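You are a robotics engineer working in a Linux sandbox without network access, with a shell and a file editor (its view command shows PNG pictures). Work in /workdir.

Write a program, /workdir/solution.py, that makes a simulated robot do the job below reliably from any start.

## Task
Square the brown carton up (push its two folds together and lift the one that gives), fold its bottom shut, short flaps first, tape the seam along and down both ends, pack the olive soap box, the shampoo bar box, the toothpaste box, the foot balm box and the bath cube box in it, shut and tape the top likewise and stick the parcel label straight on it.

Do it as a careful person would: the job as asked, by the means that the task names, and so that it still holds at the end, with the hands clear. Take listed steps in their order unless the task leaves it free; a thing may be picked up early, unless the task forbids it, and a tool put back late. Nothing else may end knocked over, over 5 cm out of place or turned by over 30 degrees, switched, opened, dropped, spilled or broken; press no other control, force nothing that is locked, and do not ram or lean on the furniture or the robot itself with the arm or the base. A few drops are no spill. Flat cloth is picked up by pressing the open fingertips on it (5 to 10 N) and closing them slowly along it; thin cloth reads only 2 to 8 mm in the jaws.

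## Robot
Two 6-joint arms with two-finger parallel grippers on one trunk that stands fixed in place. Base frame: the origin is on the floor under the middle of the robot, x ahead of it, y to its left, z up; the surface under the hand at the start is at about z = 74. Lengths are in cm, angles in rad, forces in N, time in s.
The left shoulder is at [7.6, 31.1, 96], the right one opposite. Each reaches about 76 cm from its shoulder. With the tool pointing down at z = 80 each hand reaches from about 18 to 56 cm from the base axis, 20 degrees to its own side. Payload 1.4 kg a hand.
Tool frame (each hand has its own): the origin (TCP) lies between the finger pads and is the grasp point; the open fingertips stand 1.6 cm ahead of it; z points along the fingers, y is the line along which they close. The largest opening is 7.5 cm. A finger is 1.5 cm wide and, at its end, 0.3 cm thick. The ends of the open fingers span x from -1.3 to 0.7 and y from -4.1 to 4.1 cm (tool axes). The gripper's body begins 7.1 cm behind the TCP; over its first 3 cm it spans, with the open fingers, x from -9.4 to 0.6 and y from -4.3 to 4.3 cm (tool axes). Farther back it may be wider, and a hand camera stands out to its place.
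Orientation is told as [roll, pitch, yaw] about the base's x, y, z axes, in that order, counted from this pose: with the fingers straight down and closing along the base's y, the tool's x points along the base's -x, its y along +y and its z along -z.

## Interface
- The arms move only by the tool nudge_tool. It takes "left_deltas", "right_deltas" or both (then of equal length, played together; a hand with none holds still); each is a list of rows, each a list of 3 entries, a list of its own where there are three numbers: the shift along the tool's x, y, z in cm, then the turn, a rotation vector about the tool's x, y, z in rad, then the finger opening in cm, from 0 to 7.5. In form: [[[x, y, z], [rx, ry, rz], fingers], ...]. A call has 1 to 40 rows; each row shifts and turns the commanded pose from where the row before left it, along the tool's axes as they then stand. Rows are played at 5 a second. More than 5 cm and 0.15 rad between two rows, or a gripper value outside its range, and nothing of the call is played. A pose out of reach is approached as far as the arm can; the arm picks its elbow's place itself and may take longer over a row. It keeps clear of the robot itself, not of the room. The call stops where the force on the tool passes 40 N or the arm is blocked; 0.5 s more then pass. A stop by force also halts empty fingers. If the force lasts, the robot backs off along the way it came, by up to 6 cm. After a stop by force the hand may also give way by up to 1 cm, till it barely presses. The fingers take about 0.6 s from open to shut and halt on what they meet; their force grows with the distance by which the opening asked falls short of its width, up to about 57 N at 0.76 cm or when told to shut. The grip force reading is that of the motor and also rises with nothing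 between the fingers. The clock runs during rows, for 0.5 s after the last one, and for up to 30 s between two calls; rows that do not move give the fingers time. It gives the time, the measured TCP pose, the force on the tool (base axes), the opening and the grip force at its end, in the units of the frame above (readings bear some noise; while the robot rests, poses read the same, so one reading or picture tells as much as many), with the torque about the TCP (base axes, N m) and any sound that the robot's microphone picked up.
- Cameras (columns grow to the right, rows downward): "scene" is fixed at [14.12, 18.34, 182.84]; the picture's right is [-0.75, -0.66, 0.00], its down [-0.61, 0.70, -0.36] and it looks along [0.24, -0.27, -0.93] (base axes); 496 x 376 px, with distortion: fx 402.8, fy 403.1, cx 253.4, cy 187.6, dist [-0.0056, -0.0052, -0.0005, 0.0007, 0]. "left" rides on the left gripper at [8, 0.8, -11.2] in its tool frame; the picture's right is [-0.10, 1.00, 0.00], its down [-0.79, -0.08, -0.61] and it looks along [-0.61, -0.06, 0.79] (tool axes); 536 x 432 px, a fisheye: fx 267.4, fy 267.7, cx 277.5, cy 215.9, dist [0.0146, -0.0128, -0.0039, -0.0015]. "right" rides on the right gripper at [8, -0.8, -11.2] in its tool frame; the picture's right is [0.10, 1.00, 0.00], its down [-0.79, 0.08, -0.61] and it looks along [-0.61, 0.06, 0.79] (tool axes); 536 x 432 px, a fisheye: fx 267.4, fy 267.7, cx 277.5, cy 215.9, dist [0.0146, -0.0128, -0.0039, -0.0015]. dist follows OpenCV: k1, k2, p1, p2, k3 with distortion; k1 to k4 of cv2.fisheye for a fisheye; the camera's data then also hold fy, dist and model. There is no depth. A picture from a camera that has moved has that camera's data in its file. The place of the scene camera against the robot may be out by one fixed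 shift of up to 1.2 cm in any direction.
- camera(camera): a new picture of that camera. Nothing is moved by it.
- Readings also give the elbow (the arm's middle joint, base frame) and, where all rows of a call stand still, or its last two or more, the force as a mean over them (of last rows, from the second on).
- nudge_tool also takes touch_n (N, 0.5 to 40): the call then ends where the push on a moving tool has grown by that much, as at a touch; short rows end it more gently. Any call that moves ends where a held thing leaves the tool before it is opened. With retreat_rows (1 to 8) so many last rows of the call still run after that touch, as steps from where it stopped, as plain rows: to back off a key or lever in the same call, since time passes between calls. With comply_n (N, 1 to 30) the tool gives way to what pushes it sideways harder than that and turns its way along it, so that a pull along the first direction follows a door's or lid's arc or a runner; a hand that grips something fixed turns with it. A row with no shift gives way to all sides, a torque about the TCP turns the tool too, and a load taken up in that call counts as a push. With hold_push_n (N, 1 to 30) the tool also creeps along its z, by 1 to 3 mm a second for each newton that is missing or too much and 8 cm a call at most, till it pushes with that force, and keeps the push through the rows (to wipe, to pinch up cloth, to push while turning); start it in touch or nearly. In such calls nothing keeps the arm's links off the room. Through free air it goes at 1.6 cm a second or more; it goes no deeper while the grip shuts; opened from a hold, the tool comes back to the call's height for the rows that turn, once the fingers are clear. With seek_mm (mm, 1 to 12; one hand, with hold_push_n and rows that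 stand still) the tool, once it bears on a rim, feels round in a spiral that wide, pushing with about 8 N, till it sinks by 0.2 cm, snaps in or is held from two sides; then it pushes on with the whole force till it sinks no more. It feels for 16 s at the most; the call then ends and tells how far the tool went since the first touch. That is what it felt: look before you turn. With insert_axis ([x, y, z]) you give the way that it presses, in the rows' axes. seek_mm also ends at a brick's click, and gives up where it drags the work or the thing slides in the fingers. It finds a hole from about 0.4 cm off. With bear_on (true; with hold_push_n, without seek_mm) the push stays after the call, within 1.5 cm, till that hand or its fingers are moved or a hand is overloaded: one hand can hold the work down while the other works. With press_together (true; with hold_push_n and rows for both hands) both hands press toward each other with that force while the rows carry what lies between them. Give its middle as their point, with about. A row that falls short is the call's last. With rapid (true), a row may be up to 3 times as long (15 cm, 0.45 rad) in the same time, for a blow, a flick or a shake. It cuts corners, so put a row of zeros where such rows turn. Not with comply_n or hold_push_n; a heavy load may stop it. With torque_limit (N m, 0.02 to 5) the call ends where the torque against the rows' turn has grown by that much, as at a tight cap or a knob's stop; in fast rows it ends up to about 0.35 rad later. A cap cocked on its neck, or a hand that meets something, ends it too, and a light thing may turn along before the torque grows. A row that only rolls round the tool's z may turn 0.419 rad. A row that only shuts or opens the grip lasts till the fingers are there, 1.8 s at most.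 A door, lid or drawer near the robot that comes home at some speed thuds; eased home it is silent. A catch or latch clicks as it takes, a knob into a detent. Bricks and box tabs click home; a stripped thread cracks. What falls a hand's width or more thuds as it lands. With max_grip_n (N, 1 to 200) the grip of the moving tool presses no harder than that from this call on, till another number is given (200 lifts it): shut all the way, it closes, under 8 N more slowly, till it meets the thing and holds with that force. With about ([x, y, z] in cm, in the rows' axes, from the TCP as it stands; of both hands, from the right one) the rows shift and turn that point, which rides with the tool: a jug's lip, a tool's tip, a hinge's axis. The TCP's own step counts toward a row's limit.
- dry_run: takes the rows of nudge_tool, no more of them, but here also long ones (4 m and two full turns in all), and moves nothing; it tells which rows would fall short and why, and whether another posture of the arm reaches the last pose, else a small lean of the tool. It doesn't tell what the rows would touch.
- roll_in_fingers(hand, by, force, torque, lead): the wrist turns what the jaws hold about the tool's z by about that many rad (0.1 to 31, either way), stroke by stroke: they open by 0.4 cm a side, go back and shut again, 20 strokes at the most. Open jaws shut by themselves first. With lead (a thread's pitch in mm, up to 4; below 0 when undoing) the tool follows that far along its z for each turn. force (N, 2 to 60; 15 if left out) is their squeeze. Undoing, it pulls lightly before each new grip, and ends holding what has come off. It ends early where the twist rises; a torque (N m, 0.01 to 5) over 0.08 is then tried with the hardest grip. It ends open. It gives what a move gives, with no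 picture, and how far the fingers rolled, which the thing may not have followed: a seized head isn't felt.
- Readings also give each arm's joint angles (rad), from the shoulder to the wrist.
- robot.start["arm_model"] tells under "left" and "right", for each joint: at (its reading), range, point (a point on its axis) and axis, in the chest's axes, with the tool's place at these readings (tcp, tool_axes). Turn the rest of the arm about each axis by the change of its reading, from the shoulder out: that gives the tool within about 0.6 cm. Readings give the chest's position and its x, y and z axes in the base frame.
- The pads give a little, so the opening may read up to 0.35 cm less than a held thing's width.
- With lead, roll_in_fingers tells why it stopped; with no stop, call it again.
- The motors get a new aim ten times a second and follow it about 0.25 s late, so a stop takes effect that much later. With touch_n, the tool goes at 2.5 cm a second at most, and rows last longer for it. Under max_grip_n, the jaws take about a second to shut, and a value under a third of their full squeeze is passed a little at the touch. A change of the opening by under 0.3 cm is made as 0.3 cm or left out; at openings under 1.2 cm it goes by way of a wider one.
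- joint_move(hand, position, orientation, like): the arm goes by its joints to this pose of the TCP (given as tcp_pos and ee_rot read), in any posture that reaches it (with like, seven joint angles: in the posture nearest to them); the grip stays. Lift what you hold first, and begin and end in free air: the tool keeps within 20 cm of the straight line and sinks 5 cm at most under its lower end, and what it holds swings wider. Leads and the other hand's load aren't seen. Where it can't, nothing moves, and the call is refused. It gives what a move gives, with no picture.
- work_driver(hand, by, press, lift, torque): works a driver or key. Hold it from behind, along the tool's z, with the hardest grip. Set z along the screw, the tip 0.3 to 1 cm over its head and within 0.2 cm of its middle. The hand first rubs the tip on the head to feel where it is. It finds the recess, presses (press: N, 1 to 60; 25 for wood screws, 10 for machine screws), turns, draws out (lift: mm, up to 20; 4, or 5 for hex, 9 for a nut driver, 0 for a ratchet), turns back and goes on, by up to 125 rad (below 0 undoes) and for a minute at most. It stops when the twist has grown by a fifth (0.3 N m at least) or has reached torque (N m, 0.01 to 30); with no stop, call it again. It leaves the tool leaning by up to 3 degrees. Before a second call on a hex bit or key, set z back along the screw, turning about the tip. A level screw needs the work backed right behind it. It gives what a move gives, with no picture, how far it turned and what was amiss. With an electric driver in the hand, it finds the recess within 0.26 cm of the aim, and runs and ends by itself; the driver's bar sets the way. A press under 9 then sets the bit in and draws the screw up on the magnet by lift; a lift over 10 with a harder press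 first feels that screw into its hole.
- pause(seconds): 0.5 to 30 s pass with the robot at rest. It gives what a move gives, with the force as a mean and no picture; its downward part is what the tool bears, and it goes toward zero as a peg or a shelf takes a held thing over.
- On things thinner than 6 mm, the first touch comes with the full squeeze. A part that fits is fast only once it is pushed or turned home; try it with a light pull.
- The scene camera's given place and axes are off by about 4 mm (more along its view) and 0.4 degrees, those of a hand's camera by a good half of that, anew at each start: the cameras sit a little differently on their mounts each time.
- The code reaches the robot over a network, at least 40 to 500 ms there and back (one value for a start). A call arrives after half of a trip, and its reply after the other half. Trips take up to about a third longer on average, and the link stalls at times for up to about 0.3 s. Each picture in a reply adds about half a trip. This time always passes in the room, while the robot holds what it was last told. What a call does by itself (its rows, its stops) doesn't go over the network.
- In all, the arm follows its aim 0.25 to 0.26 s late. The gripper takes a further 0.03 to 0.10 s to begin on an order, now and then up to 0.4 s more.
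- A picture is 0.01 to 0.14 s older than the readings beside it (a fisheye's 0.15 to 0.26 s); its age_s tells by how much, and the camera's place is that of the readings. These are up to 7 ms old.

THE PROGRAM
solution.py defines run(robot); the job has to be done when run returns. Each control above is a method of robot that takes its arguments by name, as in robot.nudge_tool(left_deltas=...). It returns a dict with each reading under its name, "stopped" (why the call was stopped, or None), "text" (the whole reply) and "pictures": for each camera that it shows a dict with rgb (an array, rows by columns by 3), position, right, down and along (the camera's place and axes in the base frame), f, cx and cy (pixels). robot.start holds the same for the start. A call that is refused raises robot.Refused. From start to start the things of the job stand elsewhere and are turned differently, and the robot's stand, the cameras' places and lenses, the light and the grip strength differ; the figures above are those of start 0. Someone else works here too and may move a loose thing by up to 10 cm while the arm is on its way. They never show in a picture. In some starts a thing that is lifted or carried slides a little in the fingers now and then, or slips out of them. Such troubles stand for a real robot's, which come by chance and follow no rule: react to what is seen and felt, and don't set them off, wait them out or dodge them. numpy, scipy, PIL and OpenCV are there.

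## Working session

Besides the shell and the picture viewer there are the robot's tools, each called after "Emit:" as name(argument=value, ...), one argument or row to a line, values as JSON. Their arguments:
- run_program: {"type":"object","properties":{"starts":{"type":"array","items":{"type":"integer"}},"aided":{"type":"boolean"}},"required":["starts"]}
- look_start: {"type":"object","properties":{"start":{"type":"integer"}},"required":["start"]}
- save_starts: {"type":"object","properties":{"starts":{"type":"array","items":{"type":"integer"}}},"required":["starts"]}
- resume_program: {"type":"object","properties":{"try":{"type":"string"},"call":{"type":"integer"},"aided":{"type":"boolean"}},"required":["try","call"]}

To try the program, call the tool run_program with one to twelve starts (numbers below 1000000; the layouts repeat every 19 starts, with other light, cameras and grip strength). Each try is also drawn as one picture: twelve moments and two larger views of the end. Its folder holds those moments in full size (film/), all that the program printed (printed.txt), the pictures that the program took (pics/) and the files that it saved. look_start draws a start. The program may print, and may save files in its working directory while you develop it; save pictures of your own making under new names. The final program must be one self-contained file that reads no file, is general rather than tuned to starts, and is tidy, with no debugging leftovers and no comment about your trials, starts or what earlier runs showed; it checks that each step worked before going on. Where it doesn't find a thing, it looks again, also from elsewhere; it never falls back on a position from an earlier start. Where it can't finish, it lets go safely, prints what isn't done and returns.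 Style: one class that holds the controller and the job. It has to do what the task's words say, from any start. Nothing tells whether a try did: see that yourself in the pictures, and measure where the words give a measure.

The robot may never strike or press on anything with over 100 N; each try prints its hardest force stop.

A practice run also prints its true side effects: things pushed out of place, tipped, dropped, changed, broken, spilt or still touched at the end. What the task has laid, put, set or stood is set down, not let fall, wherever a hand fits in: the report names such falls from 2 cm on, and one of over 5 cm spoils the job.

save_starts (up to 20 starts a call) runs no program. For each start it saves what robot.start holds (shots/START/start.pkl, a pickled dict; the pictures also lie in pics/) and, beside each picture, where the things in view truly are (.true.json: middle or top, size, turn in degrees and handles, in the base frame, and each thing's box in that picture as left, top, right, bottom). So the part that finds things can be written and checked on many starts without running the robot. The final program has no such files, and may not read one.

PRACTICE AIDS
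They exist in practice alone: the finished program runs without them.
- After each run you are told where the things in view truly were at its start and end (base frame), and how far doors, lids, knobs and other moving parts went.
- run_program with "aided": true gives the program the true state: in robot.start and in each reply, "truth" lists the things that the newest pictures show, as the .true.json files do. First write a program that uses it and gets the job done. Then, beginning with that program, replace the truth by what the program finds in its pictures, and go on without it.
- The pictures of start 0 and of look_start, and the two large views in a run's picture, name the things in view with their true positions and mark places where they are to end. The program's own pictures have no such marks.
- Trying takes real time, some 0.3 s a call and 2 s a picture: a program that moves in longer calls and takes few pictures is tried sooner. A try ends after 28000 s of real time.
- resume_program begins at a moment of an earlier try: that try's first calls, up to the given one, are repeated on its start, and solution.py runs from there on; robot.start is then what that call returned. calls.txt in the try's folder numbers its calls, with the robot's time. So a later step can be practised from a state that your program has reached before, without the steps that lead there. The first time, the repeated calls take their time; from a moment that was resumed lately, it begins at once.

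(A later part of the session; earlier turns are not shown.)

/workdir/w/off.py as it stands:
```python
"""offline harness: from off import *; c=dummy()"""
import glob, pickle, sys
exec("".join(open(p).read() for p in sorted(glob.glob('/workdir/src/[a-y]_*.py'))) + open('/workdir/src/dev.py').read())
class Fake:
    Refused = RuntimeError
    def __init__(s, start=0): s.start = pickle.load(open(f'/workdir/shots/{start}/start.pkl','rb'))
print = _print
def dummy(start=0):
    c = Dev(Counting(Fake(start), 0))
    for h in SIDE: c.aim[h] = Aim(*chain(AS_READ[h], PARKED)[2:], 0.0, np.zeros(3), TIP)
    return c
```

Emit:
run_program(
  starts=[302,309,311,317,318,304,306,307,308,310,313,320],
  aided=true,
)

```text
start 302: the program ran to its end; ended at 1630 s after 686 calls; force stops 0; side effects: none; picture: runs/087_start302/film.png
truly, at the start (base frame, cm): brown carton middle [44.0, -7.0, 74.2], turned -90.0 degrees; olive soap box middle [37.2, 25.6, 75.5], turned -82.0 degrees; brown carton inside top [39.5, -7.0, 82.3], turned -90.0 degrees; shampoo bar box middle [47.0, 14.9, 75.5], turned 52.0 degrees; toothpaste box middle [51.0, 26.6, 75.5], turned 82.0 degrees; foot balm box middle [61.7, 2.4, 75.8], turned -160.0 degrees; bath cube box middle [64.6, 19.1, 75.6], turned -110.0 degrees; parcel label middle [66.0, -35.0, 81.5], turned -90.0 degrees; blue tape gun middle [46.9, -48.6, 76.9], turned 10.0 degrees; brown carton right bottom flap middle [35.3, -26.5, 74.5], turned to -0.0 degrees (shut 90.0, open 0.0); brown carton right wall middle [44.0, -26.5, 74.5], turned to 2.0 degrees (shut 90.0, open 0.0); brown carton back bottom flap middle [34.9, -23.0, 75.1], turned to 0.0 degrees (shut 90.0, open 0.0); brown carton back wall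 middle [44.0, -23.0, 75.1], turned to 178.0 degrees (shut 90.0, open 0.0); brown carton back top flap middle [53.1, -23.0, 75.1], turned to 0.0 degrees (shut 90.0, open 0.0); label feeder middle [68.6, -35.0, 77.7], turned -90.0 degrees
truly, at the end (base frame, cm): brown carton middle [45.0, 0.1, 79.2], turned -31.0 degrees; parcel label middle [42.6, -3.9, 84.5], turned -122.0 degrees
truly, parts that move: brown carton right bottom flap turns from 90 (shut) to 0 (open) degrees: -0 at the start, -0 to 161.4 on the way, 89.7 at the end; brown carton right wall turns from 90 (shut) to 0 (open) degrees: 2 at the start, 2 to 133.4 on the way, 89.5 at the end; brown carton back bottom flap turns from 90 (shut) to 0 (open) degrees: 0 at the start, -5.9 to 90.8 on the way, 90 at the end; brown carton back wall turns from 90 (shut) to 0 (open) degrees: 178 at the start, 46.6 to 178 on the way, 90.5 at the end; brown carton back top flap turns from 90 (shut) to 0 (open) degrees: 0 at the start, -4.5 to 90.3 on the way, 90.2 at the end; brown carton left bottom flap turns from 90 (shut) to 0 (open) degrees: 0 at the start, -0.5 to 162 on the way, 96.7 at the end; brown carton front bottom flap turns from 90 (shut) to 0 (open) degrees: 0 at the start, -1.1 to 90.9 on the way, 90 at the end; brown carton left wall turns from 90 (shut) to 0 (open) degrees: 2 at the start, 2 to 133.4 on the way, 89.5 at the end
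trouble tape1 282 the tape does not lie along the seam and down both ends
trouble p1 406 the shampoo bar box is not in the fingers
done

start 309: the program ran to its end; ended at 977 s after 410 calls; force stops 0; side effects: none; picture: runs/087_start309/film.png
truly, at the start (base frame, cm): brown carton middle [44.0, -12.0, 74.2], turned -90.0 degrees; olive soap box middle [44.8, 6.3, 75.5], turned -65.0 degrees; brown carton inside top [39.5, -12.0, 82.3], turned -90.0 degrees; shampoo bar box middle [37.7, 28.2, 75.5], turned -122.0 degrees; toothpaste box middle [54.5, 16.3, 75.5], turned 179.0 degrees; foot balm box middle [66.4, 9.1, 75.8], turned 12.0 degrees; bath cube box middle [59.9, 25.6, 75.6], turned 12.0 degrees; parcel label middle [72.4, -41.0, 81.5], turned -62.0 degrees; brown carton left bottom flap middle [35.3, -8.5, 74.8], turned to 0.0 degrees (shut 90.0, open 0.0); brown carton front bottom flap middle [34.9, -12.0, 74.2], turned to 0.0 degrees (shut 90.0, open 0.0); brown carton back bottom flap middle [34.9, -28.0, 75.1], turned to 0.0 degrees (shut 90.0, open 0.0); brown carton left wall middle [44.0, -8.5, 74.8], turned to 2.0 degrees (shut 90.0, open 0.0); brown carton right bottom flap middle [35.2, -31.5, 74.5], turned to -0.0 degrees (shut 90.0, open 0.0); brown carton back wall middle [44.0, -28.0, 75.1], turned to 178.0 degrees (shut 90.0, open 0.0); brown carton right wall middle [44.0, -31.5, 74.5], turned to 2.0 degrees (shut 90.0, open 0.0); brown carton left top flap middle [52.7, -8.5, 74.8], turned to 0.0 degrees (shut 90.0, open 0.0)
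truly, at the end (base frame, cm): brown carton middle [45.4, 5.0, 79.2], turned -42.0 degrees; toothpaste box middle [43.3, 0.9, 79.6], turned 139.0 degrees; parcel label middle [72.4, -41.0, 81.5], turned -62.0 degrees
truly, parts that move: brown carton left bottom flap turns from 90 (shut) to 0 (open) degrees: 0 at the start, 0 to 161 on the way, 94.5 at the end; brown carton front bottom flap turns from 90 (shut) to 0 (open) degrees: 0 at the start, -9.4 to 90.5 on the way, 90.3 at the end; brown carton back bottom flap turns from 90 (shut) to 0 (open) degrees: 0 at the start, -4.9 to 90.5 on the way, 90.3 at the end; brown carton left wall turns from 90 (shut) to 0 (open) degrees: 2 at the start, 2 to 134.2 on the way, 87.6 at the end; brown carton right bottom flap turns from 90 (shut) to 0 (open) degrees: -0 at the start, -0.3 to 161.6 on the way, 90.1 at the end; brown carton back wall turns from 90 (shut) to 0 (open) degrees: 178 at the start, 45.8 to 178 on the way, 92.4 at the end; brown carton right wall turns from 90 (shut) to 0 (open) degrees: 2 at the start, 2 to 134.2 on the way, 87.6 at the end; brown carton left top flap turns from 90 (shut) to 0 (open) degrees: 0 at the start, -1.5 to 0 on the way, -1.5 at the end
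trouble p5 355 the toothpaste box has slipped out of the fingers
trouble p5 377 the toothpaste box is not in the carton
trouble p5 388 the toothpaste box is not where it was
trouble p5 399 the toothpaste box is not where it was
trouble p5 410 the toothpaste box is not where it was
gave up p5

start 311: the program ran to its end; ended at 891 s after 369 calls; force stops 0; side effects: none; picture: runs/087_start311/film.png
truly, at the start (base frame, cm): brown carton middle [34.0, -2.0, 74.2], turned -90.0 degrees; olive soap box middle [21.1, 14.8, 75.5], turned 146.0 degrees; brown carton inside top [29.5, -2.0, 82.3], turned -90.0 degrees; shampoo bar box middle [34.6, 37.7, 75.5], turned 32.0 degrees; toothpaste box middle [46.9, 18.1, 75.5], turned 171.0 degrees; foot balm box middle [52.9, 4.9, 75.8], turned 54.0 degrees; bath cube box middle [50.2, 37.0, 75.6], turned -20.0 degrees; parcel label middle [56.0, -30.0, 81.5], turned -90.0 degrees; brown carton back wall middle [34.0, -18.0, 75.1], turned to 178.0 degrees (shut 90.0, open 0.0); brown carton left wall middle [34.0, 1.5, 74.8], turned to 2.0 degrees (shut 90.0, open 0.0); brown carton back bottom flap middle [24.9, -18.0, 75.1], turned to 0.0 degrees (shut 90.0, open 0.0); brown carton front bottom flap middle [24.9, -2.0, 74.2], turned to 0.0 degrees (shut 90.0, open 0.0); brown carton left bottom flap middle [25.3, 1.5, 74.8], turned to 0.0 degrees (shut 90.0, open 0.0); brown carton back top flap middle [43.1, -18.0, 75.1], turned to 0.0 degrees (shut 90.0, open 0.0); brown carton front top flap middle [43.1, -2.0, 74.2], turned to 0.0 degrees (shut 90.0, open 0.0); brown carton left top flap middle [42.7, 1.5, 74.8], turned to 0.0 degrees (shut 90.0, open 0.0)
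truly, at the end (base frame, cm): brown carton middle [45.3, 6.3, 79.2], turned -42.0 degrees; toothpaste box middle [44.5, 0.5, 79.2], turned 137.0 degrees; foot balm box middle [43.0, -7.2, 76.5], turned -45.0 degrees; bath cube box middle [37.1, -1.3, 76.2], turned -44.0 degrees; parcel label middle [56.0, -30.0, 81.5], turned -90.0 degrees; blue tape gun middle [36.8, -46.4, 76.9], turned 15.0 degrees
truly, parts that move: brown carton back wall turns from 90 (shut) to 0 (open) degrees: 178 at the start, 48.7 to 178 on the way, 91.8 at the end; brown carton left wall turns from 90 (shut) to 0 (open) degrees: 2 at the start, 2 to 131.3 on the way, 88.2 at the end; brown carton back bottom flap turns from 90 (shut) to 0 (open) degrees: 0 at the start, -6.5 to 90.6 on the way, 90.3 at the end; brown carton front bottom flap turns from 90 (shut) to 0 (open) degrees: 0 at the start, -3.4 to 90.5 on the way, 90.4 at the end; brown carton left bottom flap turns from 90 (shut) to 0 (open) degrees: 0 at the start, 0 to 159.3 on the way, 90.1 at the end; brown carton back top flap turns from 90 (shut) to 0 (open) degrees: 0 at the start, -6.8 to 0.9 on the way, -1.4 at the end; brown carton front top flap turns from 90 (shut) to 0 (open) degrees: 0 at the start, 0 to 1.8 on the way, 1.2 at the end; brown carton left top flap turns from 90 (shut) to 0 (open) degrees: 0 at the start, -1.5 to 0 on the way, -1.5 at the end
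trouble p2 290 the foot balm box is not in the fingers
trouble p5 365 the toothpaste box is not in the carton
trouble p5 366 there is no way to reach the toothpaste box
trouble p5 367 there is no way to reach the toothpaste box
trouble p5 368 there is no way to reach the toothpaste box
trouble p5 369 there is no way to reach the toothpaste box
gave up p5

start 317: the program did not end by itself; ended at 234 s after 92 calls; force stops 0; side effects: none; picture: runs/087_start317/film.png
truly, at the start (base frame, cm): brown carton middle [44.2, -6.5, 74.2], turned -82.0 degrees; olive soap box middle [48.7, 33.0, 75.5], turned -101.0 degrees; brown carton inside top [39.8, -7.1, 82.3], turned -82.0 degrees; shampoo bar box middle [38.2, 35.6, 75.5], turned -175.0 degrees; toothpaste box middle [44.3, 16.3, 75.5], turned 161.0 degrees; foot balm box middle [66.6, -17.0, 75.8], turned 125.0 degrees; bath cube box middle [66.2, 1.9, 75.6], turned -72.0 degrees; parcel label middle [68.5, -32.9, 81.5], turned -111.0 degrees; brown carton right bottom flap middle [38.5, -27.0, 74.5], turned to -0.0 degrees (shut 90.0, open 0.0); brown carton left bottom flap middle [35.1, -4.3, 74.8], turned to 0.0 degrees (shut 90.0, open 0.0); brown carton back bottom flap middle [37.6, -23.6, 75.1], turned to 0.0 degrees (shut 90.0, open 0.0); brown carton left wall middle [43.7, -3.0, 74.8], turned to 2.0 degrees (shut 90.0, open 0.0); brown carton front bottom flap middle [35.2, -7.8, 74.2], turned to 0.0 degrees (shut 90.0, open 0.0); blue tape gun middle [54.1, -52.8, 76.9], turned 7.0 degrees; brown carton back wall middle [46.6, -22.3, 75.1], turned to 178.0 degrees (shut 90.0, open 0.0); brown carton left top flap middle [52.4, -1.7, 74.8], turned to 0.0 degrees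 (shut 90.0, open 0.0)
truly, at the end (base frame, cm): olive soap box middle [48.7, 33.0, 75.5], turned -101.0 degrees; brown carton inside top [39.8, -7.1, 82.3], turned -82.0 degrees; shampoo bar box middle [38.2, 35.6, 75.5], turned -175.0 degrees; foot balm box middle [66.6, -17.0, 75.8], turned 125.0 degrees; bath cube box middle [69.9, 3.0, 75.6], turned -54.0 degrees; parcel label middle [68.5, -32.9, 81.5], turned -111.0 degrees; brown carton left top flap middle [52.4, -1.7, 74.8], turned to 0.0 degrees (shut 90.0, open 0.0); brown carton front top flap middle [53.3, -5.1, 74.2], turned to 0.0 degrees (shut 90.0, open 0.0); leaflet middle [84.0, -0.5, 87.3], turned -93.0 degrees; brown carton left wall middle [43.7, -3.0, 74.8], turned to 2.0 degrees (shut 90.0, open 0.0); brown carton back top flap middle [55.6, -20.9, 75.1], turned to 0.0 degrees (shut 90.0, open 0.0); brown carton left bottom flap middle [35.1, -4.3, 74.8], turned to 0.0 degrees (shut 90.0, open 0.0); brown carton front bottom flap middle [35.2, -7.8, 74.2], turned to 0.0 degrees (shut 90.0, open 0.0); brown carton right top flap middle [55.8, -24.5, 74.5], turned to -0.0 degrees (shut 90.0, open 0.0); brown carton back wall middle [46.6, -22.3, 75.1], turned to 178.0 degrees (shut 90.0, open 0.0); brown carton right wall middle [47.1, -25.8, 74.5], turned to 2.0 degrees (shut 90.0, open 0.0)
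truly, parts that move: brown carton right bottom flap turns from 90 (shut) to 0 (open) degrees: -0 at the start, -0 to -0 on the way, -0 at the end; brown carton left bottom flap turns from 90 (shut) to 0 (open) degrees: 0 at the start, 0 to 0 on the way, 0 at the end; brown carton back bottom flap turns from 90 (shut) to 0 (open) degrees: 0 at the start, 0 to 0 on the way, 0 at the end; brown carton left wall turns from 90 (shut) to 0 (open) degrees: 2 at the start, 2 to 2 on the way, 2 at the end; brown carton front bottom flap turns from 90 (shut) to 0 (open) degrees: 0 at the start, 0 to 0 on the way, 0 at the end; brown carton back wall turns from 90 (shut) to 0 (open) degrees: 178 at the start, 178 to 178 on the way, 178 at the end; brown carton left top flap turns from 90 (shut) to 0 (open) degrees: 0 at the start, 0 to 0 on the way, 0 at the end; brown carton front top flap turns from 90 (shut) to 0 (open) degrees: 0 at the start, 0 to 0 on the way, 0 at the end
trouble room 75 the bath cube box is not in the fingers

start 318: the program ran to its end; ended at 1155 s after 543 calls; force stops 0; side effects: none; picture: runs/087_start318/film.png
truly, at the start (base frame, cm): brown carton middle [28.6, -7.9, 74.2], turned -62.0 degrees; olive soap box middle [51.8, 2.5, 75.5], turned 100.0 degrees; brown carton inside top [24.6, -10.0, 82.3], turned -62.0 degrees; shampoo bar box middle [23.8, 9.3, 75.5], turned 96.0 degrees; toothpaste box middle [31.4, 21.0, 75.5], turned 179.0 degrees; foot balm box middle [55.9, -17.0, 75.8], turned 84.0 degrees; bath cube box middle [48.5, 13.4, 75.6], turned -47.0 degrees; parcel label middle [62.7, -35.2, 81.5], turned -93.0 degrees; brown carton back bottom flap middle [27.9, -26.3, 75.1], turned to 0.0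 degrees (shut 90.0, open 0.0); brown carton back wall middle [36.0, -22.1, 75.1], turned to 178.0 degrees (shut 90.0, open 0.0); brown carton front bottom flap middle [20.5, -12.2, 74.2], turned to 0.0 degrees (shut 90.0, open 0.0); brown carton left bottom flap middle [19.2, -8.9, 74.8], turned to 0.0 degrees (shut 90.0, open 0.0); brown carton left wall middle [26.9, -4.8, 74.8], turned to 2.0 degrees (shut 90.0, open 0.0); brown carton back top flap middle [44.1, -17.8, 75.1], turned to 0.0 degrees (shut 90.0, open 0.0); brown carton front top flap middle [36.7, -3.7, 74.2], turned to 0.0 degrees (shut 90.0, open 0.0); brown carton left top flap middle [34.7, -0.8, 74.8], turned to 0.0 degrees (shut 90.0, open 0.0)
truly, at the end (base frame, cm): brown carton middle [37.0, -14.4, 87.1], turned -27.0 degrees; olive soap box middle [34.1, 39.5, 75.5], turned -161.0 degrees; brown carton inside top [40.7, -7.1, 91.6], turned -27.0 degrees; shampoo bar box middle [45.7, 42.3, 75.5], turned -163.0 degrees; toothpaste box middle [31.4, 21.0, 75.5], turned 179.0 degrees; foot balm box middle [45.9, 21.4, 75.8], turned -12.0 degrees; bath cube box middle [48.5, 30.4, 75.6], turned 1.0 degrees; parcel label middle [62.7, -35.2, 81.5], turned -93.0 degrees; brown carton right wall middle [51.4, -12.6, 87.1], turned to 87.6 degrees (shut 90.0, open 0.0); brown carton right bottom flap middle [47.9, -10.6, 91.4], turned to 96.0 degrees (shut 90.0, open 0.0); brown carton front bottom flap middle [38.8, -10.7, 92.2], turned to 90.4 degrees (shut 90.0, open 0.0); brown carton right top flap middle [51.4, -12.6, 78.4], turned to 0.0 degrees (shut 90.0, open 0.0); brown carton front top flap middle [37.0, -14.3, 78.0], turned to 1.2 degrees (shut 90.0, open 0.0); brown carton back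 bottom flap middle [43.2, -3.7, 92.2], turned to 90.4 degrees (shut 90.0, open 0.0); label feeder middle [65.3, -35.4, 77.7], turned -93.0 degrees; brown carton left bottom flap middle [34.2, -3.9, 91.3], turned to 96.8 degrees (shut 90.0, open 0.0)
truly, parts that move: brown carton back bottom flap turns from 90 (shut) to 0 (open) degrees: 0 at the start, -6.5 to 90.5 on the way, 90.4 at the end; brown carton back wall turns from 90 (shut) to 0 (open) degrees: 178 at the start, 46.9 to 178 on the way, 92.4 at the end; brown carton front bottom flap turns from 90 (shut) to 0 (open) degrees: 0 at the start, -11.8 to 90.5 on the way, 90.4 at the end; brown carton left bottom flap turns from 90 (shut) to 0 (open) degrees: 0 at the start, -0.4 to 159.6 on the way, 96.8 at the end; brown carton left wall turns from 90 (shut) to 0 (open) degrees: 2 at the start, 2 to 133.1 on the way, 87.6 at the end; brown carton back top flap turns from 90 (shut) to 0 (open) degrees: 0 at the start, -2.5 to 1.6 on the way, -0.7 at the end; brown carton front top flap turns from 90 (shut) to 0 (open) degrees: 0 at the start, -0.2 to 5 on the way, 1.2 at the end; brown carton left top flap turns from 90 (shut) to 0 (open) degrees: 0 at the start, -0.5 to 0 on the way, -0.5 at the end
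trouble room 67 the shampoo bar box is not in the fingers
trouble tape1 261 the tape does not lie along the seam and down both ends
trouble tape1 295 the gun has slipped out of the fingers
trouble tape1 363 the tape does not lie along the seam and down both ends
trouble tape1 453 the tape does not lie along the seam and down both ends
trouble tape1 543 the tape does not lie along the seam and down both ends
gave up tape1

start 304: the program ran to its end; ended at 1156 s after 523 calls; force stops 0; side effects: none; picture: runs/087_start304/film.png
truly, at the start (base frame, cm): brown carton middle [43.1, -16.4, 74.2], turned -109.0 degrees; olive soap box middle [33.4, 25.3, 75.5], turned 24.0 degrees; brown carton inside top [38.8, -14.9, 82.3], turned -109.0 degrees; shampoo bar box middle [60.9, 8.6, 75.5], turned 154.0 degrees; toothpaste box middle [61.5, 20.3, 75.5], turned -130.0 degrees; foot balm box middle [49.1, 17.6, 75.8], turned 49.0 degrees; bath cube box middle [47.0, 30.0, 75.6], turned -52.0 degrees; parcel label middle [63.9, -34.3, 81.5], turned -98.0 degrees; brown carton right bottom flap middle [28.5, -32.0, 74.5], turned to -0.0 degrees (shut 90.0, open 0.0); brown carton back bottom flap middle [29.3, -28.6, 75.1], turned to 0.0 degrees (shut 90.0, open 0.0); brown carton back wall middle [37.9, -31.5, 75.1], turned to 178.0 degrees (shut 90.0, open 0.0); brown carton back top flap middle [46.6, -34.5, 75.1], turned to 0.0 degrees (shut 90.0, open 0.0); blue tape gun middle [49.9, -55.6, 76.9], turned -4.0 degrees; brown carton front bottom flap middle [34.4, -13.4, 74.2], turned to 0.0 degrees (shut 90.0, open 0.0)
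truly, at the end (base frame, cm): brown carton middle [43.3, 0.8, 79.2], turned -33.0 degrees; parcel label middle [41.0, -3.4, 84.5], turned -122.0 degrees
truly, parts that move: brown carton right bottom flap turns from 90 (shut) to 0 (open) degrees: -0 at the start, -0 to 161.2 on the way, 89.7 at the end; brown carton back bottom flap turns from 90 (shut) to 0 (open) degrees: 0 at the start, -5.3 to 90.6 on the way, 90 at the end; brown carton back wall turns from 90 (shut) to 0 (open) degrees: 178 at the start, 46.9 to 178 on the way, 92.4 at the end; brown carton back top flap turns from 90 (shut) to 0 (open) degrees: 0 at the start, -6.9 to 90.3 on the way, 90.2 at the end; brown carton front bottom flap turns from 90 (shut) to 0 (open) degrees: 0 at the start, -13.3 to 90.6 on the way, 90 at the end; brown carton left bottom flap turns from 90 (shut) to 0 (open) degrees: 0 at the start, 0 to 161.7 on the way, 89.9 at the end; brown carton left wall turns from 90 (shut) to 0 (open) degrees: 2 at the start, 2 to 133.1 on the way, 87.6 at the end; brown carton left top flap turns from 90 (shut) to 0 (open) degrees: 0 at the start, -0.6 to 160 on the way, 97.2 at the end
done

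start 306: the program ran to its end; ended at 1126 s after 514 calls; force stops 0; side effects: none; picture: runs/087_start306/film.png
truly, at the start (base frame, cm): brown carton middle [44.0, 3.0, 74.2], turned -90.0 degrees; olive soap box middle [35.2, 26.6, 75.5], turned -101.0 degrees; brown carton inside top [39.5, 3.0, 82.3], turned -90.0 degrees; shampoo bar box middle [44.3, 42.5, 75.5], turned -156.0 degrees; toothpaste box middle [50.1, 30.3, 75.5], turned -177.0 degrees; foot balm box middle [47.8, 18.9, 75.8], turned -34.0 degrees; bath cube box middle [61.0, 40.5, 75.6], turned 54.0 degrees; parcel label middle [66.0, -25.0, 81.5], turned -90.0 degrees; brown carton front bottom flap middle [34.9, 3.0, 74.2], turned to 0.0 degrees (shut 90.0, open 0.0); brown carton left bottom flap middle [35.3, 6.5, 74.8], turned to 0.0 degrees (shut 90.0, open 0.0); brown carton back bottom flap middle [34.9, -13.0, 75.1], turned to 0.0 degrees (shut 90.0, open 0.0); brown carton left wall middle [44.0, 6.5, 74.8], turned to 2.0 degrees (shut 90.0, open 0.0); brown carton back wall middle [44.0, -13.0, 75.1], turned to 178.0 degrees (shut 90.0, open 0.0); brown carton front top flap middle [53.1, 3.0, 74.2], turned to 0.0 degrees (shut 90.0, open 0.0); brown carton left top flap middle [52.7, 6.5, 74.8], turned to 0.0 degrees (shut 90.0, open 0.0); brown carton back top flap middle [53.1, -13.0, 75.1], turned to 0.0 degrees (shut 90.0, open 0.0)
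truly, at the end (base frame, cm): brown carton middle [43.7, 0.0, 79.2], turned -32.0 degrees; parcel label middle [41.6, -4.2, 84.5], turned -122.0 degrees
truly, parts that move: brown carton front bottom flap turns from 90 (shut) to 0 (open) degrees: 0 at the start, -4.9 to 90.7 on the way, 90 at the end; brown carton left bottom flap turns from 90 (shut) to 0 (open) degrees: 0 at the start, -0.1 to 162.5 on the way, 89.9 at the end; brown carton back bottom flap turns from 90 (shut) to 0 (open) degrees: 0 at the start, -5.6 to 90.6 on the way, 90 at the end; brown carton left wall turns from 90 (shut) to 0 (open) degrees: 2 at the start, 2 to 134.9 on the way, 88.5 at the end; brown carton back wall turns from 90 (shut) to 0 (open) degrees: 178 at the start, 45.1 to 178 on the way, 91.5 at the end; brown carton front top flap turns from 90 (shut) to 0 (open) degrees: 0 at the start, -0.1 to 90.6 on the way, 90.3 at the end; brown carton left top flap turns from 90 (shut) to 0 (open) degrees: 0 at the start, -1.5 to 162.4 on the way, 98.7 at the end; brown carton back top flap turns from 90 (shut) to 0 (open) degrees: 0 at the start, -6.8 to 90.3 on the way, 90.2 at the end
done

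start 307: the program ran to its end; ended at 819 s after 339 calls; force stops 0; side effects: none; picture: runs/087_start307/film.png
truly, at the start (base frame, cm): brown carton middle [28.8, -5.6, 74.2], turned -66.0 degrees; olive soap box middle [28.3, 23.9, 75.5], turned -98.0 degrees; brown carton inside top [24.8, -7.4, 82.3], turned -66.0 degrees; shampoo bar box middle [32.6, 46.3, 75.5], turned -104.0 degrees; toothpaste box middle [53.8, 0.1, 75.5], turned 0.0 degrees; foot balm box middle [49.9, 40.3, 75.8], turned 21.0 degrees; bath cube box middle [48.4, 17.4, 75.6], turned -114.0 degrees; parcel label middle [59.5, -30.9, 81.5], turned -114.0 degrees; blue tape gun middle [36.2, -48.5, 76.9], turned 22.0 degrees; brown carton left top flap middle [35.4, 1.1, 74.8], turned to 0.0 degrees (shut 90.0, open 0.0); brown carton right bottom flap middle [28.8, -27.0, 74.5], turned to -0.0 degrees (shut 90.0, open 0.0); brown carton front top flap middle [37.2, -1.9, 74.2], turned to 0.0 degrees (shut 90.0, open 0.0); brown carton left wall middle [27.4, -2.4, 74.8], turned to 2.0 degrees (shut 90.0, open 0.0); brown carton right wall middle [36.8, -23.5, 74.5], turned to 2.0 degrees (shut 90.0, open 0.0); brown carton back bottom flap middle [27.0, -23.9, 75.1], turned to 0.0 degrees (shut 90.0, open 0.0); brown carton back wall middle [35.3, -20.2, 75.1], turned to 178.0 degrees (shut 90.0, open 0.0)
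truly, at the end (base frame, cm): brown carton middle [49.9, -3.5, 79.2], turned -89.0 degrees; olive soap box middle [45.5, -3.3, 76.1], turned -87.0 degrees; brown carton inside top [41.7, -3.7, 74.8], turned -89.0 degrees; shampoo bar box middle [45.9, -10.9, 76.2], turned 178.0 degrees; toothpaste box middle [45.8, -7.0, 79.2], turned -89.0 degrees; foot balm box middle [38.8, -11.2, 76.5], turned -1.0 degrees; bath cube box middle [39.1, -3.1, 76.2], turned -87.0 degrees; parcel label middle [59.5, -30.9, 81.5], turned -114.0 degrees; blue tape gun middle [35.9, -48.8, 76.9], turned 23.0 degrees
truly, parts that move: brown carton left top flap turns from 90 (shut) to 0 (open) degrees: 0 at the start, -1.5 to 0 on the way, -1.5 at the end; brown carton right bottom flap turns from 90 (shut) to 0 (open) degrees: -0 at the start, -0 to 162 on the way, 90 at the end; brown carton front top flap turns from 90 (shut) to 0 (open) degrees: 0 at the start, -0.1 to 1.9 on the way, 0.2 at the end; brown carton left wall turns from 90 (shut) to 0 (open) degrees: 2 at the start, 2 to 134.6 on the way, 87.9 at the end; brown carton right wall turns from 90 (shut) to 0 (open) degrees: 2 at the start, 2 to 134.6 on the way, 87.9 at the end; brown carton back bottom flap turns from 90 (shut) to 0 (open) degrees: 0 at the start, -6.8 to 90.6 on the way, 90.3 at the end; brown carton back wall turns from 90 (shut) to 0 (open) degrees: 178 at the start, 45.4 to 178 on the way, 92.1 at the end; brown carton left bottom flap turns from 90 (shut) to 0 (open) degrees: 0 at the start, -0.3 to 161.4 on the way, 90 at the end
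trouble fold2 335 the carton is not in a shape that can be made out
trouble fold2 336 the carton is not in a shape that can be made out
trouble fold2 337 the carton is not in a shape that can be made out
trouble fold2 338 the carton is not in a shape that can be made out
trouble fold2 339 the carton is not in a shape that can be made out
gave up fold2

start 308: the program ran to its end; ended at 1100 s after 506 calls; force stops 0; side effects: none; picture: runs/087_start308/film.png
truly, at the start (base frame, cm): brown carton middle [34.8, -8.5, 74.2], turned -82.0 degrees; olive soap box middle [30.2, 10.1, 75.5], turned 96.0 degrees; brown carton inside top [30.4, -9.2, 82.3], turned -82.0 degrees; shampoo bar box middle [34.7, 20.8, 75.5], turned -177.0 degrees; toothpaste box middle [57.1, 4.9, 75.5], turned -29.0 degrees; foot balm box middle [36.3, 31.1, 75.8], turned 107.0 degrees; bath cube box middle [63.8, 17.7, 75.6], turned -143.0 degrees; parcel label middle [61.6, -34.8, 81.5], turned -91.0 degrees; brown carton back wall middle [37.2, -24.3, 75.1], turned to 178.0 degrees (shut 90.0, open 0.0); brown carton back bottom flap middle [28.1, -25.7, 75.1], turned to 0.0 degrees (shut 90.0, open 0.0); brown carton back top flap middle [46.2, -23.0, 75.1], turned to 0.0 degrees (shut 90.0, open 0.0); brown carton left wall middle [34.3, -5.1, 74.8], turned to 2.0 degrees (shut 90.0, open 0.0); brown carton front bottom flap middle [25.8, -9.9, 74.2], turned to 0.0 degrees (shut 90.0, open 0.0); brown carton front top flap middle [43.9, -7.2, 74.2], turned to 0.0 degrees (shut 90.0, open 0.0); brown carton left bottom flap middle [25.7, -6.3, 74.8], turned to 0.0 degrees (shut 90.0, open 0.0); brown carton left top flap middle [43.0, -3.8, 74.8],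 turned to 0.0 degrees (shut 90.0, open 0.0)
truly, at the end (base frame, cm): brown carton middle [43.8, 1.0, 79.2], turned -32.0 degrees; parcel label middle [41.4, -3.1, 84.5], turned -122.0 degrees
truly, parts that move: brown carton back wall turns from 90 (shut) to 0 (open) degrees: 178 at the start, 46 to 178 on the way, 92.1 at the end; brown carton back bottom flap turns from 90 (shut) to 0 (open) degrees: 0 at the start, -5.3 to 90.7 on the way, 90 at the end; brown carton back top flap turns from 90 (shut) to 0 (open) degrees: 0 at the start, -7.2 to 90.3 on the way, 90.2 at the end; brown carton left wall turns from 90 (shut) to 0 (open) degrees: 2 at the start, 2 to 134 on the way, 87.9 at the end; brown carton front bottom flap turns from 90 (shut) to 0 (open) degrees: 0 at the start, -4.5 to 90.8 on the way, 90 at the end; brown carton front top flap turns from 90 (shut) to 0 (open) degrees: 0 at the start, -0.2 to 90.5 on the way, 90.3 at the end; brown carton left bottom flap turns from 90 (shut) to 0 (open) degrees: 0 at the start, 0 to 160.6 on the way, 89.9 at the end; brown carton left top flap turns from 90 (shut) to 0 (open) degrees: 0 at the start, -0.6 to 162.1 on the way, 98.5 at the end
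done

start 310: the program ran to its end; ended at 1276 s after 555 calls; force stops 0; side effects: none; picture: runs/087_start310/film.png
truly, at the start (base frame, cm): brown carton middle [47.4, -10.2, 74.2], turned -113.0 degrees; olive soap box middle [32.1, 18.6, 75.5], turned 82.0 degrees; brown carton inside top [43.3, -8.5, 82.3], turned -113.0 degrees; shampoo bar box middle [45.4, 20.6, 75.5], turned -57.0 degrees; toothpaste box middle [60.6, 16.3, 75.5], turned 8.0 degrees; foot balm box middle [68.0, -8.0, 75.8], turned 33.0 degrees; bath cube box middle [45.4, 34.0, 75.6], turned 52.0 degrees; parcel label middle [72.1, -36.4, 81.5], turned -106.0 degrees; blue tape gun middle [44.6, -49.2, 76.9], turned 7.0 degrees; brown carton right wall middle [39.9, -28.2, 74.5], turned to 2.0 degrees (shut 90.0, open 0.0); brown carton right top flap middle [47.9, -31.5, 74.5], turned to -0.0 degrees (shut 90.0, open 0.0); brown carton right bottom flap middle [31.8, -24.8, 74.5], turned to -0.0 degrees (shut 90.0, open 0.0); brown carton back wall middle [41.2, -24.9, 75.1], turned to 178.0 degrees (shut 90.0, open 0.0); brown carton back top flap middle [49.7, -28.4, 75.1], turned to 0.0 degrees (shut 90.0, open 0.0); brown carton back bottom flap middle [32.8, -21.4, 75.1], turned to 0.0 degrees (shut 90.0, open 0.0)
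truly, at the end (base frame, cm): brown carton middle [44.3, -0.5, 79.2], turned -32.0 degrees; parcel label middle [42.3, -5.2, 84.5], turned -121.0 degrees
truly, parts that move: brown carton right wall turns from 90 (shut) to 0 (open) degrees: 2 at the start, 2 to 90.5 on the way, 88.2 at the end; brown carton right top flap turns from 90 (shut) to 0 (open) degrees: -0 at the start, -0.7 to 112.5 on the way, 90 at the end; brown carton right bottom flap turns from 90 (shut) to 0 (open) degrees: -0 at the start, -0 to 158.4 on the way, 89.7 at the end; brown carton back wall turns from 90 (shut) to 0 (open) degrees: 178 at the start, 46.1 to 178 on the way, 91.8 at the end; brown carton back top flap turns from 90 (shut) to 0 (open) degrees: 0 at the start, -6.8 to 90.3 on the way, 90.2 at the end; brown carton back bottom flap turns from 90 (shut) to 0 (open) degrees: 0 at the start, -4.8 to 90.6 on the way, 90 at the end; brown carton left bottom flap turns from 90 (shut) to 0 (open) degrees: 0 at the start, -0.4 to 161.7 on the way, 89.9 at the end; brown carton front bottom flap turns from 90 (shut) to 0 (open) degrees: 0 at the start, -9.2 to 90.7 on the way, 90 at the end
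trouble tape2 430 the gun has slipped out of the fingers
done

start 313: the program ran to its end; ended at 1125 s after 514 calls; force stops 0; side effects: none; picture: runs/087_start313/film.png
truly, at the start (base frame, cm): brown carton middle [43.5, -4.0, 74.2], turned -92.0 degrees; olive soap box middle [64.8, 28.6, 75.5], turned 84.0 degrees; brown carton inside top [39.1, -3.8, 82.3], turned -92.0 degrees; shampoo bar box middle [45.2, 16.5, 75.5], turned 61.0 degrees; toothpaste box middle [48.1, 35.6, 75.5], turned -96.0 degrees; foot balm box middle [54.1, 23.3, 75.8], turned -109.0 degrees; bath cube box middle [32.2, 35.6, 75.6], turned 62.0 degrees; parcel label middle [69.4, -31.8, 81.5], turned -66.0 degrees; brown carton left bottom flap middle [34.9, -0.2, 74.8], turned to 0.0 degrees (shut 90.0, open 0.0); brown carton front bottom flap middle [34.4, -3.7, 74.2], turned to 0.0 degrees (shut 90.0, open 0.0); brown carton back bottom flap middle [33.8, -19.6, 75.1], turned to 0.0 degrees (shut 90.0, open 0.0); brown carton left wall middle [43.7, -0.5, 74.8], turned to 2.0 degrees (shut 90.0, open 0.0); brown carton back wall middle [42.9, -20.0, 75.1], turned to 178.0 degrees (shut 90.0, open 0.0); brown carton left top flap middle [52.4, -0.8, 74.8], turned to 0.0 degrees (shut 90.0, open 0.0); brown carton front top flap middle [52.6, -4.3, 74.2], turned to 0.0 degrees (shut 90.0, open 0.0); brown carton back top flap middle [52.1, -20.3, 75.1], turned to 0.0 degrees (shut 90.0, open 0.0)
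truly, at the end (base frame, cm): brown carton middle [44.0, 1.4, 79.2], turned -31.0 degrees; parcel label middle [41.5, -2.5, 84.5], turned -121.0 degrees
truly, parts that move: brown carton left bottom flap turns from 90 (shut) to 0 (open) degrees: 0 at the start, -0.2 to 160.3 on the way, 89.9 at the end; brown carton front bottom flap turns from 90 (shut) to 0 (open) degrees: 0 at the start, -4.8 to 90.6 on the way, 90 at the end; brown carton back bottom flap turns from 90 (shut) to 0 (open) degrees: 0 at the start, -6.2 to 90.6 on the way, 90 at the end; brown carton left wall turns from 90 (shut) to 0 (open) degrees: 2 at the start, 2 to 133.4 on the way, 88.7 at the end; brown carton back wall turns from 90 (shut) to 0 (open) degrees: 178 at the start, 46.6 to 178 on the way, 91.3 at the end; brown carton left top flap turns from 90 (shut) to 0 (open) degrees: 0 at the start, -0.7 to 161.6 on the way, 98.3 at the end; brown carton front top flap turns from 90 (shut) to 0 (open) degrees: 0 at the start, -0.4 to 90.6 on the way, 90.3 at the end; brown carton back top flap turns from 90 (shut) to 0 (open) degrees: 0 at the start, -6.4 to 90.4 on the way, 90.3 at the end
done

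start 320: the program ran to its end; ended at 450 s after 171 calls; force stops 0; side effects: none; picture: runs/087_start320/film.png
truly, at the start (base frame, cm): brown carton middle [48.9, 7.1, 74.2], turned -80.0 degrees; olive soap box middle [66.8, 31.8, 75.5], turned 117.0 degrees; brown carton inside top [44.5, 6.3, 82.3], turned -80.0 degrees; shampoo bar box middle [42.0, 42.5, 75.5], turned -154.0 degrees; toothpaste box middle [71.0, 17.3, 75.5], turned 75.0 degrees; foot balm box middle [37.4, 22.2, 75.8], turned -80.0 degrees; bath cube box middle [47.0, 28.3, 75.6], turned -98.0 degrees; parcel label middle [74.5, -27.7, 81.5], turned -102.0 degrees; brown carton front bottom flap middle [39.9, 5.4, 74.2], turned to 0.0 degrees (shut 90.0, open 0.0); brown carton left bottom flap middle [39.7, 8.9, 74.8], turned to 0.0 degrees (shut 90.0, open 0.0); brown carton back bottom flap middle [42.8, -10.3, 75.1], turned to 0.0 degrees (shut 90.0, open 0.0); brown carton left wall middle [48.2, 10.5, 74.8], turned to 2.0 degrees (shut 90.0, open 0.0); brown carton back wall middle [51.8, -8.7, 75.1], turned to 178.0 degrees (shut 90.0, open 0.0); brown carton left top flap middle [56.8, 12.1, 74.8], turned to 0.0 degrees (shut 90.0, open 0.0); brown carton front top flap middle [57.9, 8.7, 74.2], turned to 0.0 degrees (shut 90.0, open 0.0); brown carton back top flap middle [60.8, -7.0, 75.1], turned to 0.0 degrees (shut 90.0, open 0.0)
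truly, at the end (base frame, cm): brown carton middle [48.9, 7.1, 74.2], turned -80.0 degrees; olive soap box middle [66.8, 31.8, 75.5], turned 117.0 degrees; brown carton inside top [44.5, 6.3, 82.3], turned -80.0 degrees; shampoo bar box middle [42.0, 42.5, 75.5], turned -154.0 degrees; toothpaste box middle [71.0, 17.3, 75.5], turned 75.0 degrees; foot balm box middle [37.4, 22.2, 75.8], turned -80.0 degrees; bath cube box middle [47.0, 28.3, 75.6], turned -98.0 degrees; parcel label middle [74.5, -27.7, 81.5], turned -102.0 degrees; brown carton back wall middle [51.8, -8.7, 75.1], turned to 178.0 degrees (shut 90.0, open 0.0); brown carton back bottom flap middle [42.8, -10.3, 75.1], turned to 0.0 degrees (shut 90.0, open 0.0); brown carton back top flap middle [60.8, -7.0, 75.1], turned to 0.0 degrees (shut 90.0, open 0.0); brown carton front bottom flap middle [39.9, 5.4, 74.2], turned to 0.0 degrees (shut 90.0, open 0.0); brown carton left wall middle [48.2, 10.5, 74.8], turned to 2.0 degrees (shut 90.0, open 0.0); brown carton left bottom flap middle [39.7, 8.9, 74.8], turned to 0.0 degrees (shut 90.0, open 0.0); brown carton front top flap middle [57.9, 8.7, 74.2], turned to 0.0 degrees (shut 90.0, open 0.0); brown carton left top flap middle [56.8, 12.1, 74.8], turned to 0.0 degrees (shut 90.0, open 0.0)
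truly, parts that move: brown carton front bottom flap turns from 90 (shut) to 0 (open) degrees: 0 at the start, 0 to 0 on the way, 0 at the end; brown carton left bottom flap turns from 90 (shut) to 0 (open) degrees: 0 at the start, 0 to 0 on the way, 0 at the end; brown carton back bottom flap turns from 90 (shut) to 0 (open) degrees: 0 at the start, 0 to 0 on the way, 0 at the end; brown carton left wall turns from 90 (shut) to 0 (open) degrees: 2 at the start, 2 to 2 on the way, 2 at the end; brown carton back wall turns from 90 (shut) to 0 (open) degrees: 178 at the start, 178 to 178 on the way, 178 at the end; brown carton left top flap turns from 90 (shut) to 0 (open) degrees: 0 at the start, 0 to 0 on the way, 0 at the end; brown carton front top flap turns from 90 (shut) to 0 (open) degrees: 0 at the start, 0 to 0 on the way, 0 at the end; brown carton back top flap turns from 90 (shut) to 0 (open) degrees: 0 at the start, 0 to 0 on the way, 0 at the end
trouble room 57 the gun has slipped out of the fingers
trouble room 84 the gun is not to be seen
trouble room 113 the gun is not to be seen
trouble room 142 the gun is not to be seen
trouble room 171 the gun is not to be seen
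gave up room
```

```bash
cd /workdir; cat /tmp/mc_a.txt /tmp/mc_b.txt | grep -v "no truth" | grep -v " ok " | cut -c1-230; cat /tmp/mc_a.txt /tmp/mc_b.txt | grep -c " ok "; pgrep -fa mc.py; grep -H "changed" runs/087_start*/log.txt | awk '{printf "%s %s; ", substr($1,15,3), $3} END {print ""}'
```

```text
118 4 TROUBLE tape_shut() the right arm does not reach far enough | move < move < roll < roll t=309 cpu=33
126 12 TROUBLE tape_shut() the right arm does not reach far enough | travel < tape < tape < tape_shut t=305 cpu=21
184 13 TROUBLE tape_shut() the right arm does not reach far enough | move < move < roll < roll t=347 cpu=21
213 4 TROUBLE tape_shut() the right arm does not reach far enough | move < move < roll < roll t=332 cpu=40
78
302 0.0; 302 41.0; 302 47.25; 302 34.75; 302 61.0; 302 40.25; 304 45.0; 304 27.75; 304 65.5; 304 44.25; 304 32.25; 306 40.0; 306 41.75; 306 60.0; 306 52.75; 306 11.5; 307 47.0; 307 48.75; 307 71.0; 307 73.25; 307 28.75; 308 45.25; 308 52.5; 308 66.5; 308 68.75; 308 37.5; 309 0.0; 309 0.0; 309 0.0; 309 0.0; 309 0.0; 309 0.0; 309 0.0; 309 0.0; 309 0.0; 310 44.5; 310 30.0; 310 64.5; 310 40.25; 310 31.75; 311 0.0; 311 0.0; 311 34.5; 311 0.0; 311 0.0; 311 0.0; 313 47.0; 313 49.5; 313 65.5; 313 73.25; 313 40.5; 
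```

```bash
cd /workdir; for s in 309 311; do awk '/^== p4/,0' runs/087_start$s/log.txt | cut -c1-210 | head -40; echo; done; tail -22 runs/087_start317/log.txt | cut -c1-200; tail -5 runs/087_start317/printed.txt | cut -c1-300; ls runs/087_start317
```

```text
== p4 call 344 t=809
   cpu 81
      top 1 (0.00 0.00)
   SEE[345] (39.8 0.0 79.3) yaw -41 sh 91 fl (1 -0 -4 2) agree 0.95 sup 0.99 (1.20) | err (-0.2 1.1) yaw 0.9 sh 0.8  [45.4, 5.0, 79.2] | exp (0.0 -0.0) 0 -0
   choose pack the toothpaste box [(-1.41, 'left', ((2, -35, -2.6, 0), 0, 0))]
      clear ['0.8 l0 (-1 4 -6)', '0.8 l0 (-1 4 -6)', '0.8 l0 (-1 4 -6)', '1.6 l0 (-1 4 -6)', '3.1 l0 (-0 3 -2)', '5.4 l0 (0 3 1)'] tcp (-6.1 3.0 3.1)
   find[347h] toothpa -0.00/1.00/(-0.2) (52 34 35) err (-0.8 1.4 0.7)
  T349 picked toothpaste box wall=88 bbf=90 fbf=90 ftf=1 ltf=-2 rbf=90 ([45.4, 5.0, 79.2], -42.0, 90) 
       l: e=(-0.0 0.1 0.5) f=(1.0 0.3 -2.3) g=3.52 
   ** MOVED[351] toothpaste box [52.3, 32.7, 80.7] -145.0 -> [64.6, 26.8, 75.8] 177.0 hand 22
      top 1 (0.00 0.00)
   SEE[355] (39.8 0.0 79.3) yaw -41 sh 91 fl (1 -0 -4 2) agree 0.95 sup 0.99 (1.20) | err (-0.2 1.1) yaw 0.8 sh 0.9  [45.4, 5.0, 79.2] | exp (0.0 0.0) 0 -0
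   changed 0.0
!! TROUBLE p5 355 the toothpaste box has slipped out of the fingers | None | play < play < move < travel
Trouble: the toothpaste box has slipped out of the fingers.
      top 1 (0.00 0.00)
      top 1 (0.00 0.00)
   SEE[356] (39.8 0.0 79.3) yaw -41 sh 91 fl (1 -0 -4 2) agree 0.95 sup 0.99 (1.20 1.18 1.16 0.79 1.12 0.79 0.67) | err (-0.2 1.1) yaw 0.8 sh 1.0  [45.4, 5.0, 79.2] | exp (-0.0 0.0) 0 -0
   find[356s] gun 0.00/0.94/(0.0) (48 -49 27) at (47.6 -49.1 27.0)
   find[358h] gun 0.76/0.89/(-0.0) (48 -49 27) err (-0.2 0.8 0.6)
   find[358s] toothpa 0.68/0.97/(-0.0) (64 30 -3) err (-0.7 2.8 0.4)
      top 1 (0.00 0.00)
   SEE[360] (39.8 0.0 79.3) yaw -41 sh 91 fl (1 -0 -4 2) agree 0.95 sup 0.99 (1.20) | err (-0.2 1.1) yaw 0.8 sh 1.0  [45.4, 5.0, 79.2] | exp (-0.0 0.0) 0 -0
   choose pack the toothpaste box [(-1.46, 'left', ((2, -40, -2.6, 0), 0, 0))]
      clear ['0.8 l0 (-1 4 -6)', '0.8 l0 (-1 4 -6)', '0.8 l0 (-1 4 -6)', '1.4 s1 (9 0 -12)', '2.1 s1 (9 0 -12)', '5.4 l0 (0 3 1)'] tcp (-6.1 3.0 3.1)
   find[362h] toothpa 0.75/0.84/(-1.4) (66 28 -2) err (1.7 0.8 0.8)
  T364 picked toothpaste box wall=88 bbf=90 ftf=1 ltf=-2 ([45.4, 5.0, 79.2], -42.0, 90) 
       l: e=(-0.2 0.0 -0.1) f=(0.6 0.1 -0.3) g=2.94 
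      still (1.00 0.39)
  T372 set toothpaste box wall=88 bbf=90 btf=-2 ftf=1 ltf=-2 ([45.4, 5.0, 79.2], -42.0, 90) 
       l: e=(-0.0 -0.0 0.3) f=(1.2 -0.4 -1.5) g=2.94 
      top 1 (0.00 0.00)
   SEE[376] (39.8 0.0 79.3) yaw -41 sh 91 fl (1 -0 -4 1) agree 0.95 sup 0.99 (1.19) | err (-0.2 1.1) yaw 0.8 sh 1.0  [45.4, 5.0, 79.2] | exp (0.0 0.0) 0 -0
   changed 0.0
   find[377s] toothpa 0.49/0.66/(0.0) (49 40 77) err (5.3 39.0 -62.0)
!! TROUBLE p5 377 the toothpaste box is not in the carton | None | pack_box < attempt
Trouble: the toothpaste box is not in the carton.
      top 1 (0.00 0.00)
      top 1 (0.00 0.00)
   SEE[378] (39.8 0.0 79.3) yaw -41 sh 91 fl (1 -0 -4 1) agree 0.93 sup 0.99 (1.18 1.16 1.13 0.76 1.08 0.76 0.74) | err (-0.2 1.1) yaw 0.8 sh 1.1  [45.4, 5.0, 79.2] | exp (-0.0 0.0) 0 -0

== p4 call 347 t=784
   cpu 84
      top 1 (0.42 0.02)
   SEE[348] (39.5 0.0 79.3) yaw -43 sh 90 fl (-1 4 1 -0) agree 0.88 sup 0.94 (1.11) | err (-0.4 -0.2) yaw -0.5 sh 0.2  [45.3, 6.3, 79.2] | exp (0.0 -0.0) -0 -0
   choose pack the toothpaste box [(-1.12, 'left', ((0, -20, 0, 0), 0, 0))]
      clear ['0.7 s1 (9 0 -12)', '0.7 s1 (9 0 -12)', '0.9 s1 (9 0 -12)', '1.8 l0 (-1 4 -4)', '3.2 l0 (-0 3 -2)', '5.3 l0 (0 3 1)'] tcp (-3.5 3.0 3.1)
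   find[350h] toothpa 0.00/0.99/(-0.5) (49 25 173) err (-0.7 -0.3 -0.1)
  T352 picked toothpaste box wall=88 bbf=90 fbf=90 ftf=1 lbf=90 ltf=-2 rbf=91 ([45.3, 6.3, 79.2], -42.0, 90) 
       l: e=(-0.0 0.3 0.1) f=(0.1 -0.2 -0.7) g=3.54 
      still (1.00 0.87)
  T360 set toothpaste box wall=88 bbf=90 btf=-1 fbf=90 ftf=1 lbf=90 rbf=90 rtf=1 ([45.3, 6.3, 79.2], -42.0, 90) 
       l: e=(-0.1 -0.3 0.4) f=(1.2 -0.1 -1.9) g=3.54 
      top 1 (0.41 0.02)
      top 1 (0.41 0.02)
   SEE[364] (39.5 0.1 79.3) yaw -43 sh 90 fl (-1 7 2 -0) agree 0.87 sup 0.94 (1.11 1.08) | err (-0.4 -0.2) yaw -0.5 sh 0.2  [45.3, 6.3, 79.2] | exp (-0.0 -0.0) 0 -0
   changed 0.0
   find[365s] toothpa 0.61/0.91/(-0.0) (-9 -18 97) err (-53.9 -19.0 -40.4)
!! TROUBLE p5 365 the toothpaste box is not in the carton | None | pack_box < attempt
Trouble: the toothpaste box is not in the carton.
      top 1 (0.42 0.02)
      top 1 (0.42 0.02)
      top 1 (0.42 0.02)
      top 1 (0.42 0.02)
   SEE[366] (39.4 0.1 79.3) yaw -43 sh 90 fl (-1 3 2 -0) agree 0.88 sup 0.93 (1.11 1.09 1.07 1.06 0.91 0.90 0.87 1.08 1.06 1.04 1.03 0.88 0.88 0.84) | err (-0.4 -0.2) yaw -0.6 sh 0.2  [45.3, 6.3, 79.2] | exp (0
   find[366s] gun 0.00/0.88/(-0.0) (36 -47 16) err (-0.8 -0.1 1.5)
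   find[366s] toothpa 0.00/0.90/(-0.0) (-9 -18 97) err (-53.9 -19.0 -40.5)
!! TROUBLE p5 366 there is no way to reach the toothpaste box | None | push_round < fetch < clear_site < pack_box
Trouble: there is no way to reach the toothpaste box.
      top 1 (0.41 0.02)
      top 1 (0.41 0.02)
      top 1 (0.41 0.02)
      top 1 (0.41 0.02)
   SEE[367] (39.5 0.1 79.3) yaw -42 sh 90 fl (-1 4 2 -0) agree 0.88 sup 0.94 (1.11 1.09 1.07 1.06 0.91 0.91 0.88 1.08 1.06 1.04 1.03 0.86 0.85 0.87) | err (-0.4 -0.2) yaw -0.5 sh 0.2  [45.3, 6.3, 79.2] | exp (-
   find[367s] gun 0.00/0.87/(-0.0) (36 -47 17) err (-0.8 -0.1 1.5)
   find[367s] toothpa 0.00/0.90/(-0.0) (-9 -18 96) err (-53.9 -19.0 -40.6)
!! TROUBLE p5 367 there is no way to reach the toothpaste box | None | push_round < fetch < clear_site < pack_box
Trouble: there is no way to reach the toothpaste box.
      top 1 (0.41 0.02)
      top 1 (0.41 0.02)
      top 1 (0.41 0.02)

   laid[62] gun (55 -52 27) err (1.4 0.5 1.1)
   choose move the toothpaste box [(-0.10, 'left', ((0, -20, 0, 0), ((46.0, 22.0, 75.5), 0), 180))]
   find[64h] toothpa 0.00/1.00/(-0.3) (44 17 162) err (-0.1 0.5 0.7)
  T66 picked toothpaste box wall=2  ([44.2, -6.5, 74.2], -82.0, 0) 
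       l: e=(0.0 -0.1 0.2) f=(0.1 0.1 -1.0) g=3.51 
   laid[71] toothpa (46 22 169) err (-0.2 0.7 0.7)
   choose move the bath cube box [(-2.77, 'left', ((0, -55, 3.15, 15), ((43.0, 49.0, 75.5), 0), 180))]
   find[73h] bath cu 0.00/0.95/(-0.2) (67 2 108) err (0.5 0.4 0.4)
  T75 picked bath cube box wall=2  ([44.2, -6.5, 74.2], -82.0, 0) 
       l: e=(0.7 -0.5 1.6) f=(0.6 0.1 -1.8) g=0.0 
!! TROUBLE room 75 the bath cube box is not in the fingers | None | pick < put_aside < fetch < clear_site
Trouble: the bath cube box is not in the fingers.
   find[81s] flat 0.86/0.96/(-0.0) (46 -14 -81) err (0.4 0.6 1.3)
   find[82s] gun 0.00/0.97/(-0.0) (54 -52 27) at (54.1 -51.7 26.7)
   find[82s] olive s 0.00/0.90/(-0.0) (49 34 79) err (0.1 0.6 -0.4)
   find[82s] shampoo 0.00/0.94/(-0.0) (38 36 96) err (0.0 0.6 0.7)
   find[82s] toothpa 0.00/1.00/(0.0) (46 22 169) err (-0.1 0.6 0.1)
   find[82s] foot ba 0.00/0.95/(-0.0) (67 -16 38) err (0.2 0.8 3.0)
   find[82s] bath cu 0.00/0.92/(0.0) (67 3 104) err (0.2 0.8 0.3)
   find[86s] bath cu 0.47/0.96/(0.0) (69 3 114) err (0.3 0.9 -0.7)
   find[90s] bath cu 0.54/0.95/(-0.0) (70 4 126) err (0.2 0.9 0.2)
   choose move the bath cube box [(-2.78, 'left', ((0, -55, 3.15, 15), ((43.0, 49.0, 75.5), 0), 180))]
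trouble room 75 the bath cube box is not in the fingers
calls.txt
film
film.png
log.txt
looks.pkl
pics
printed.txt
solution.py
state_survey.pkl
```

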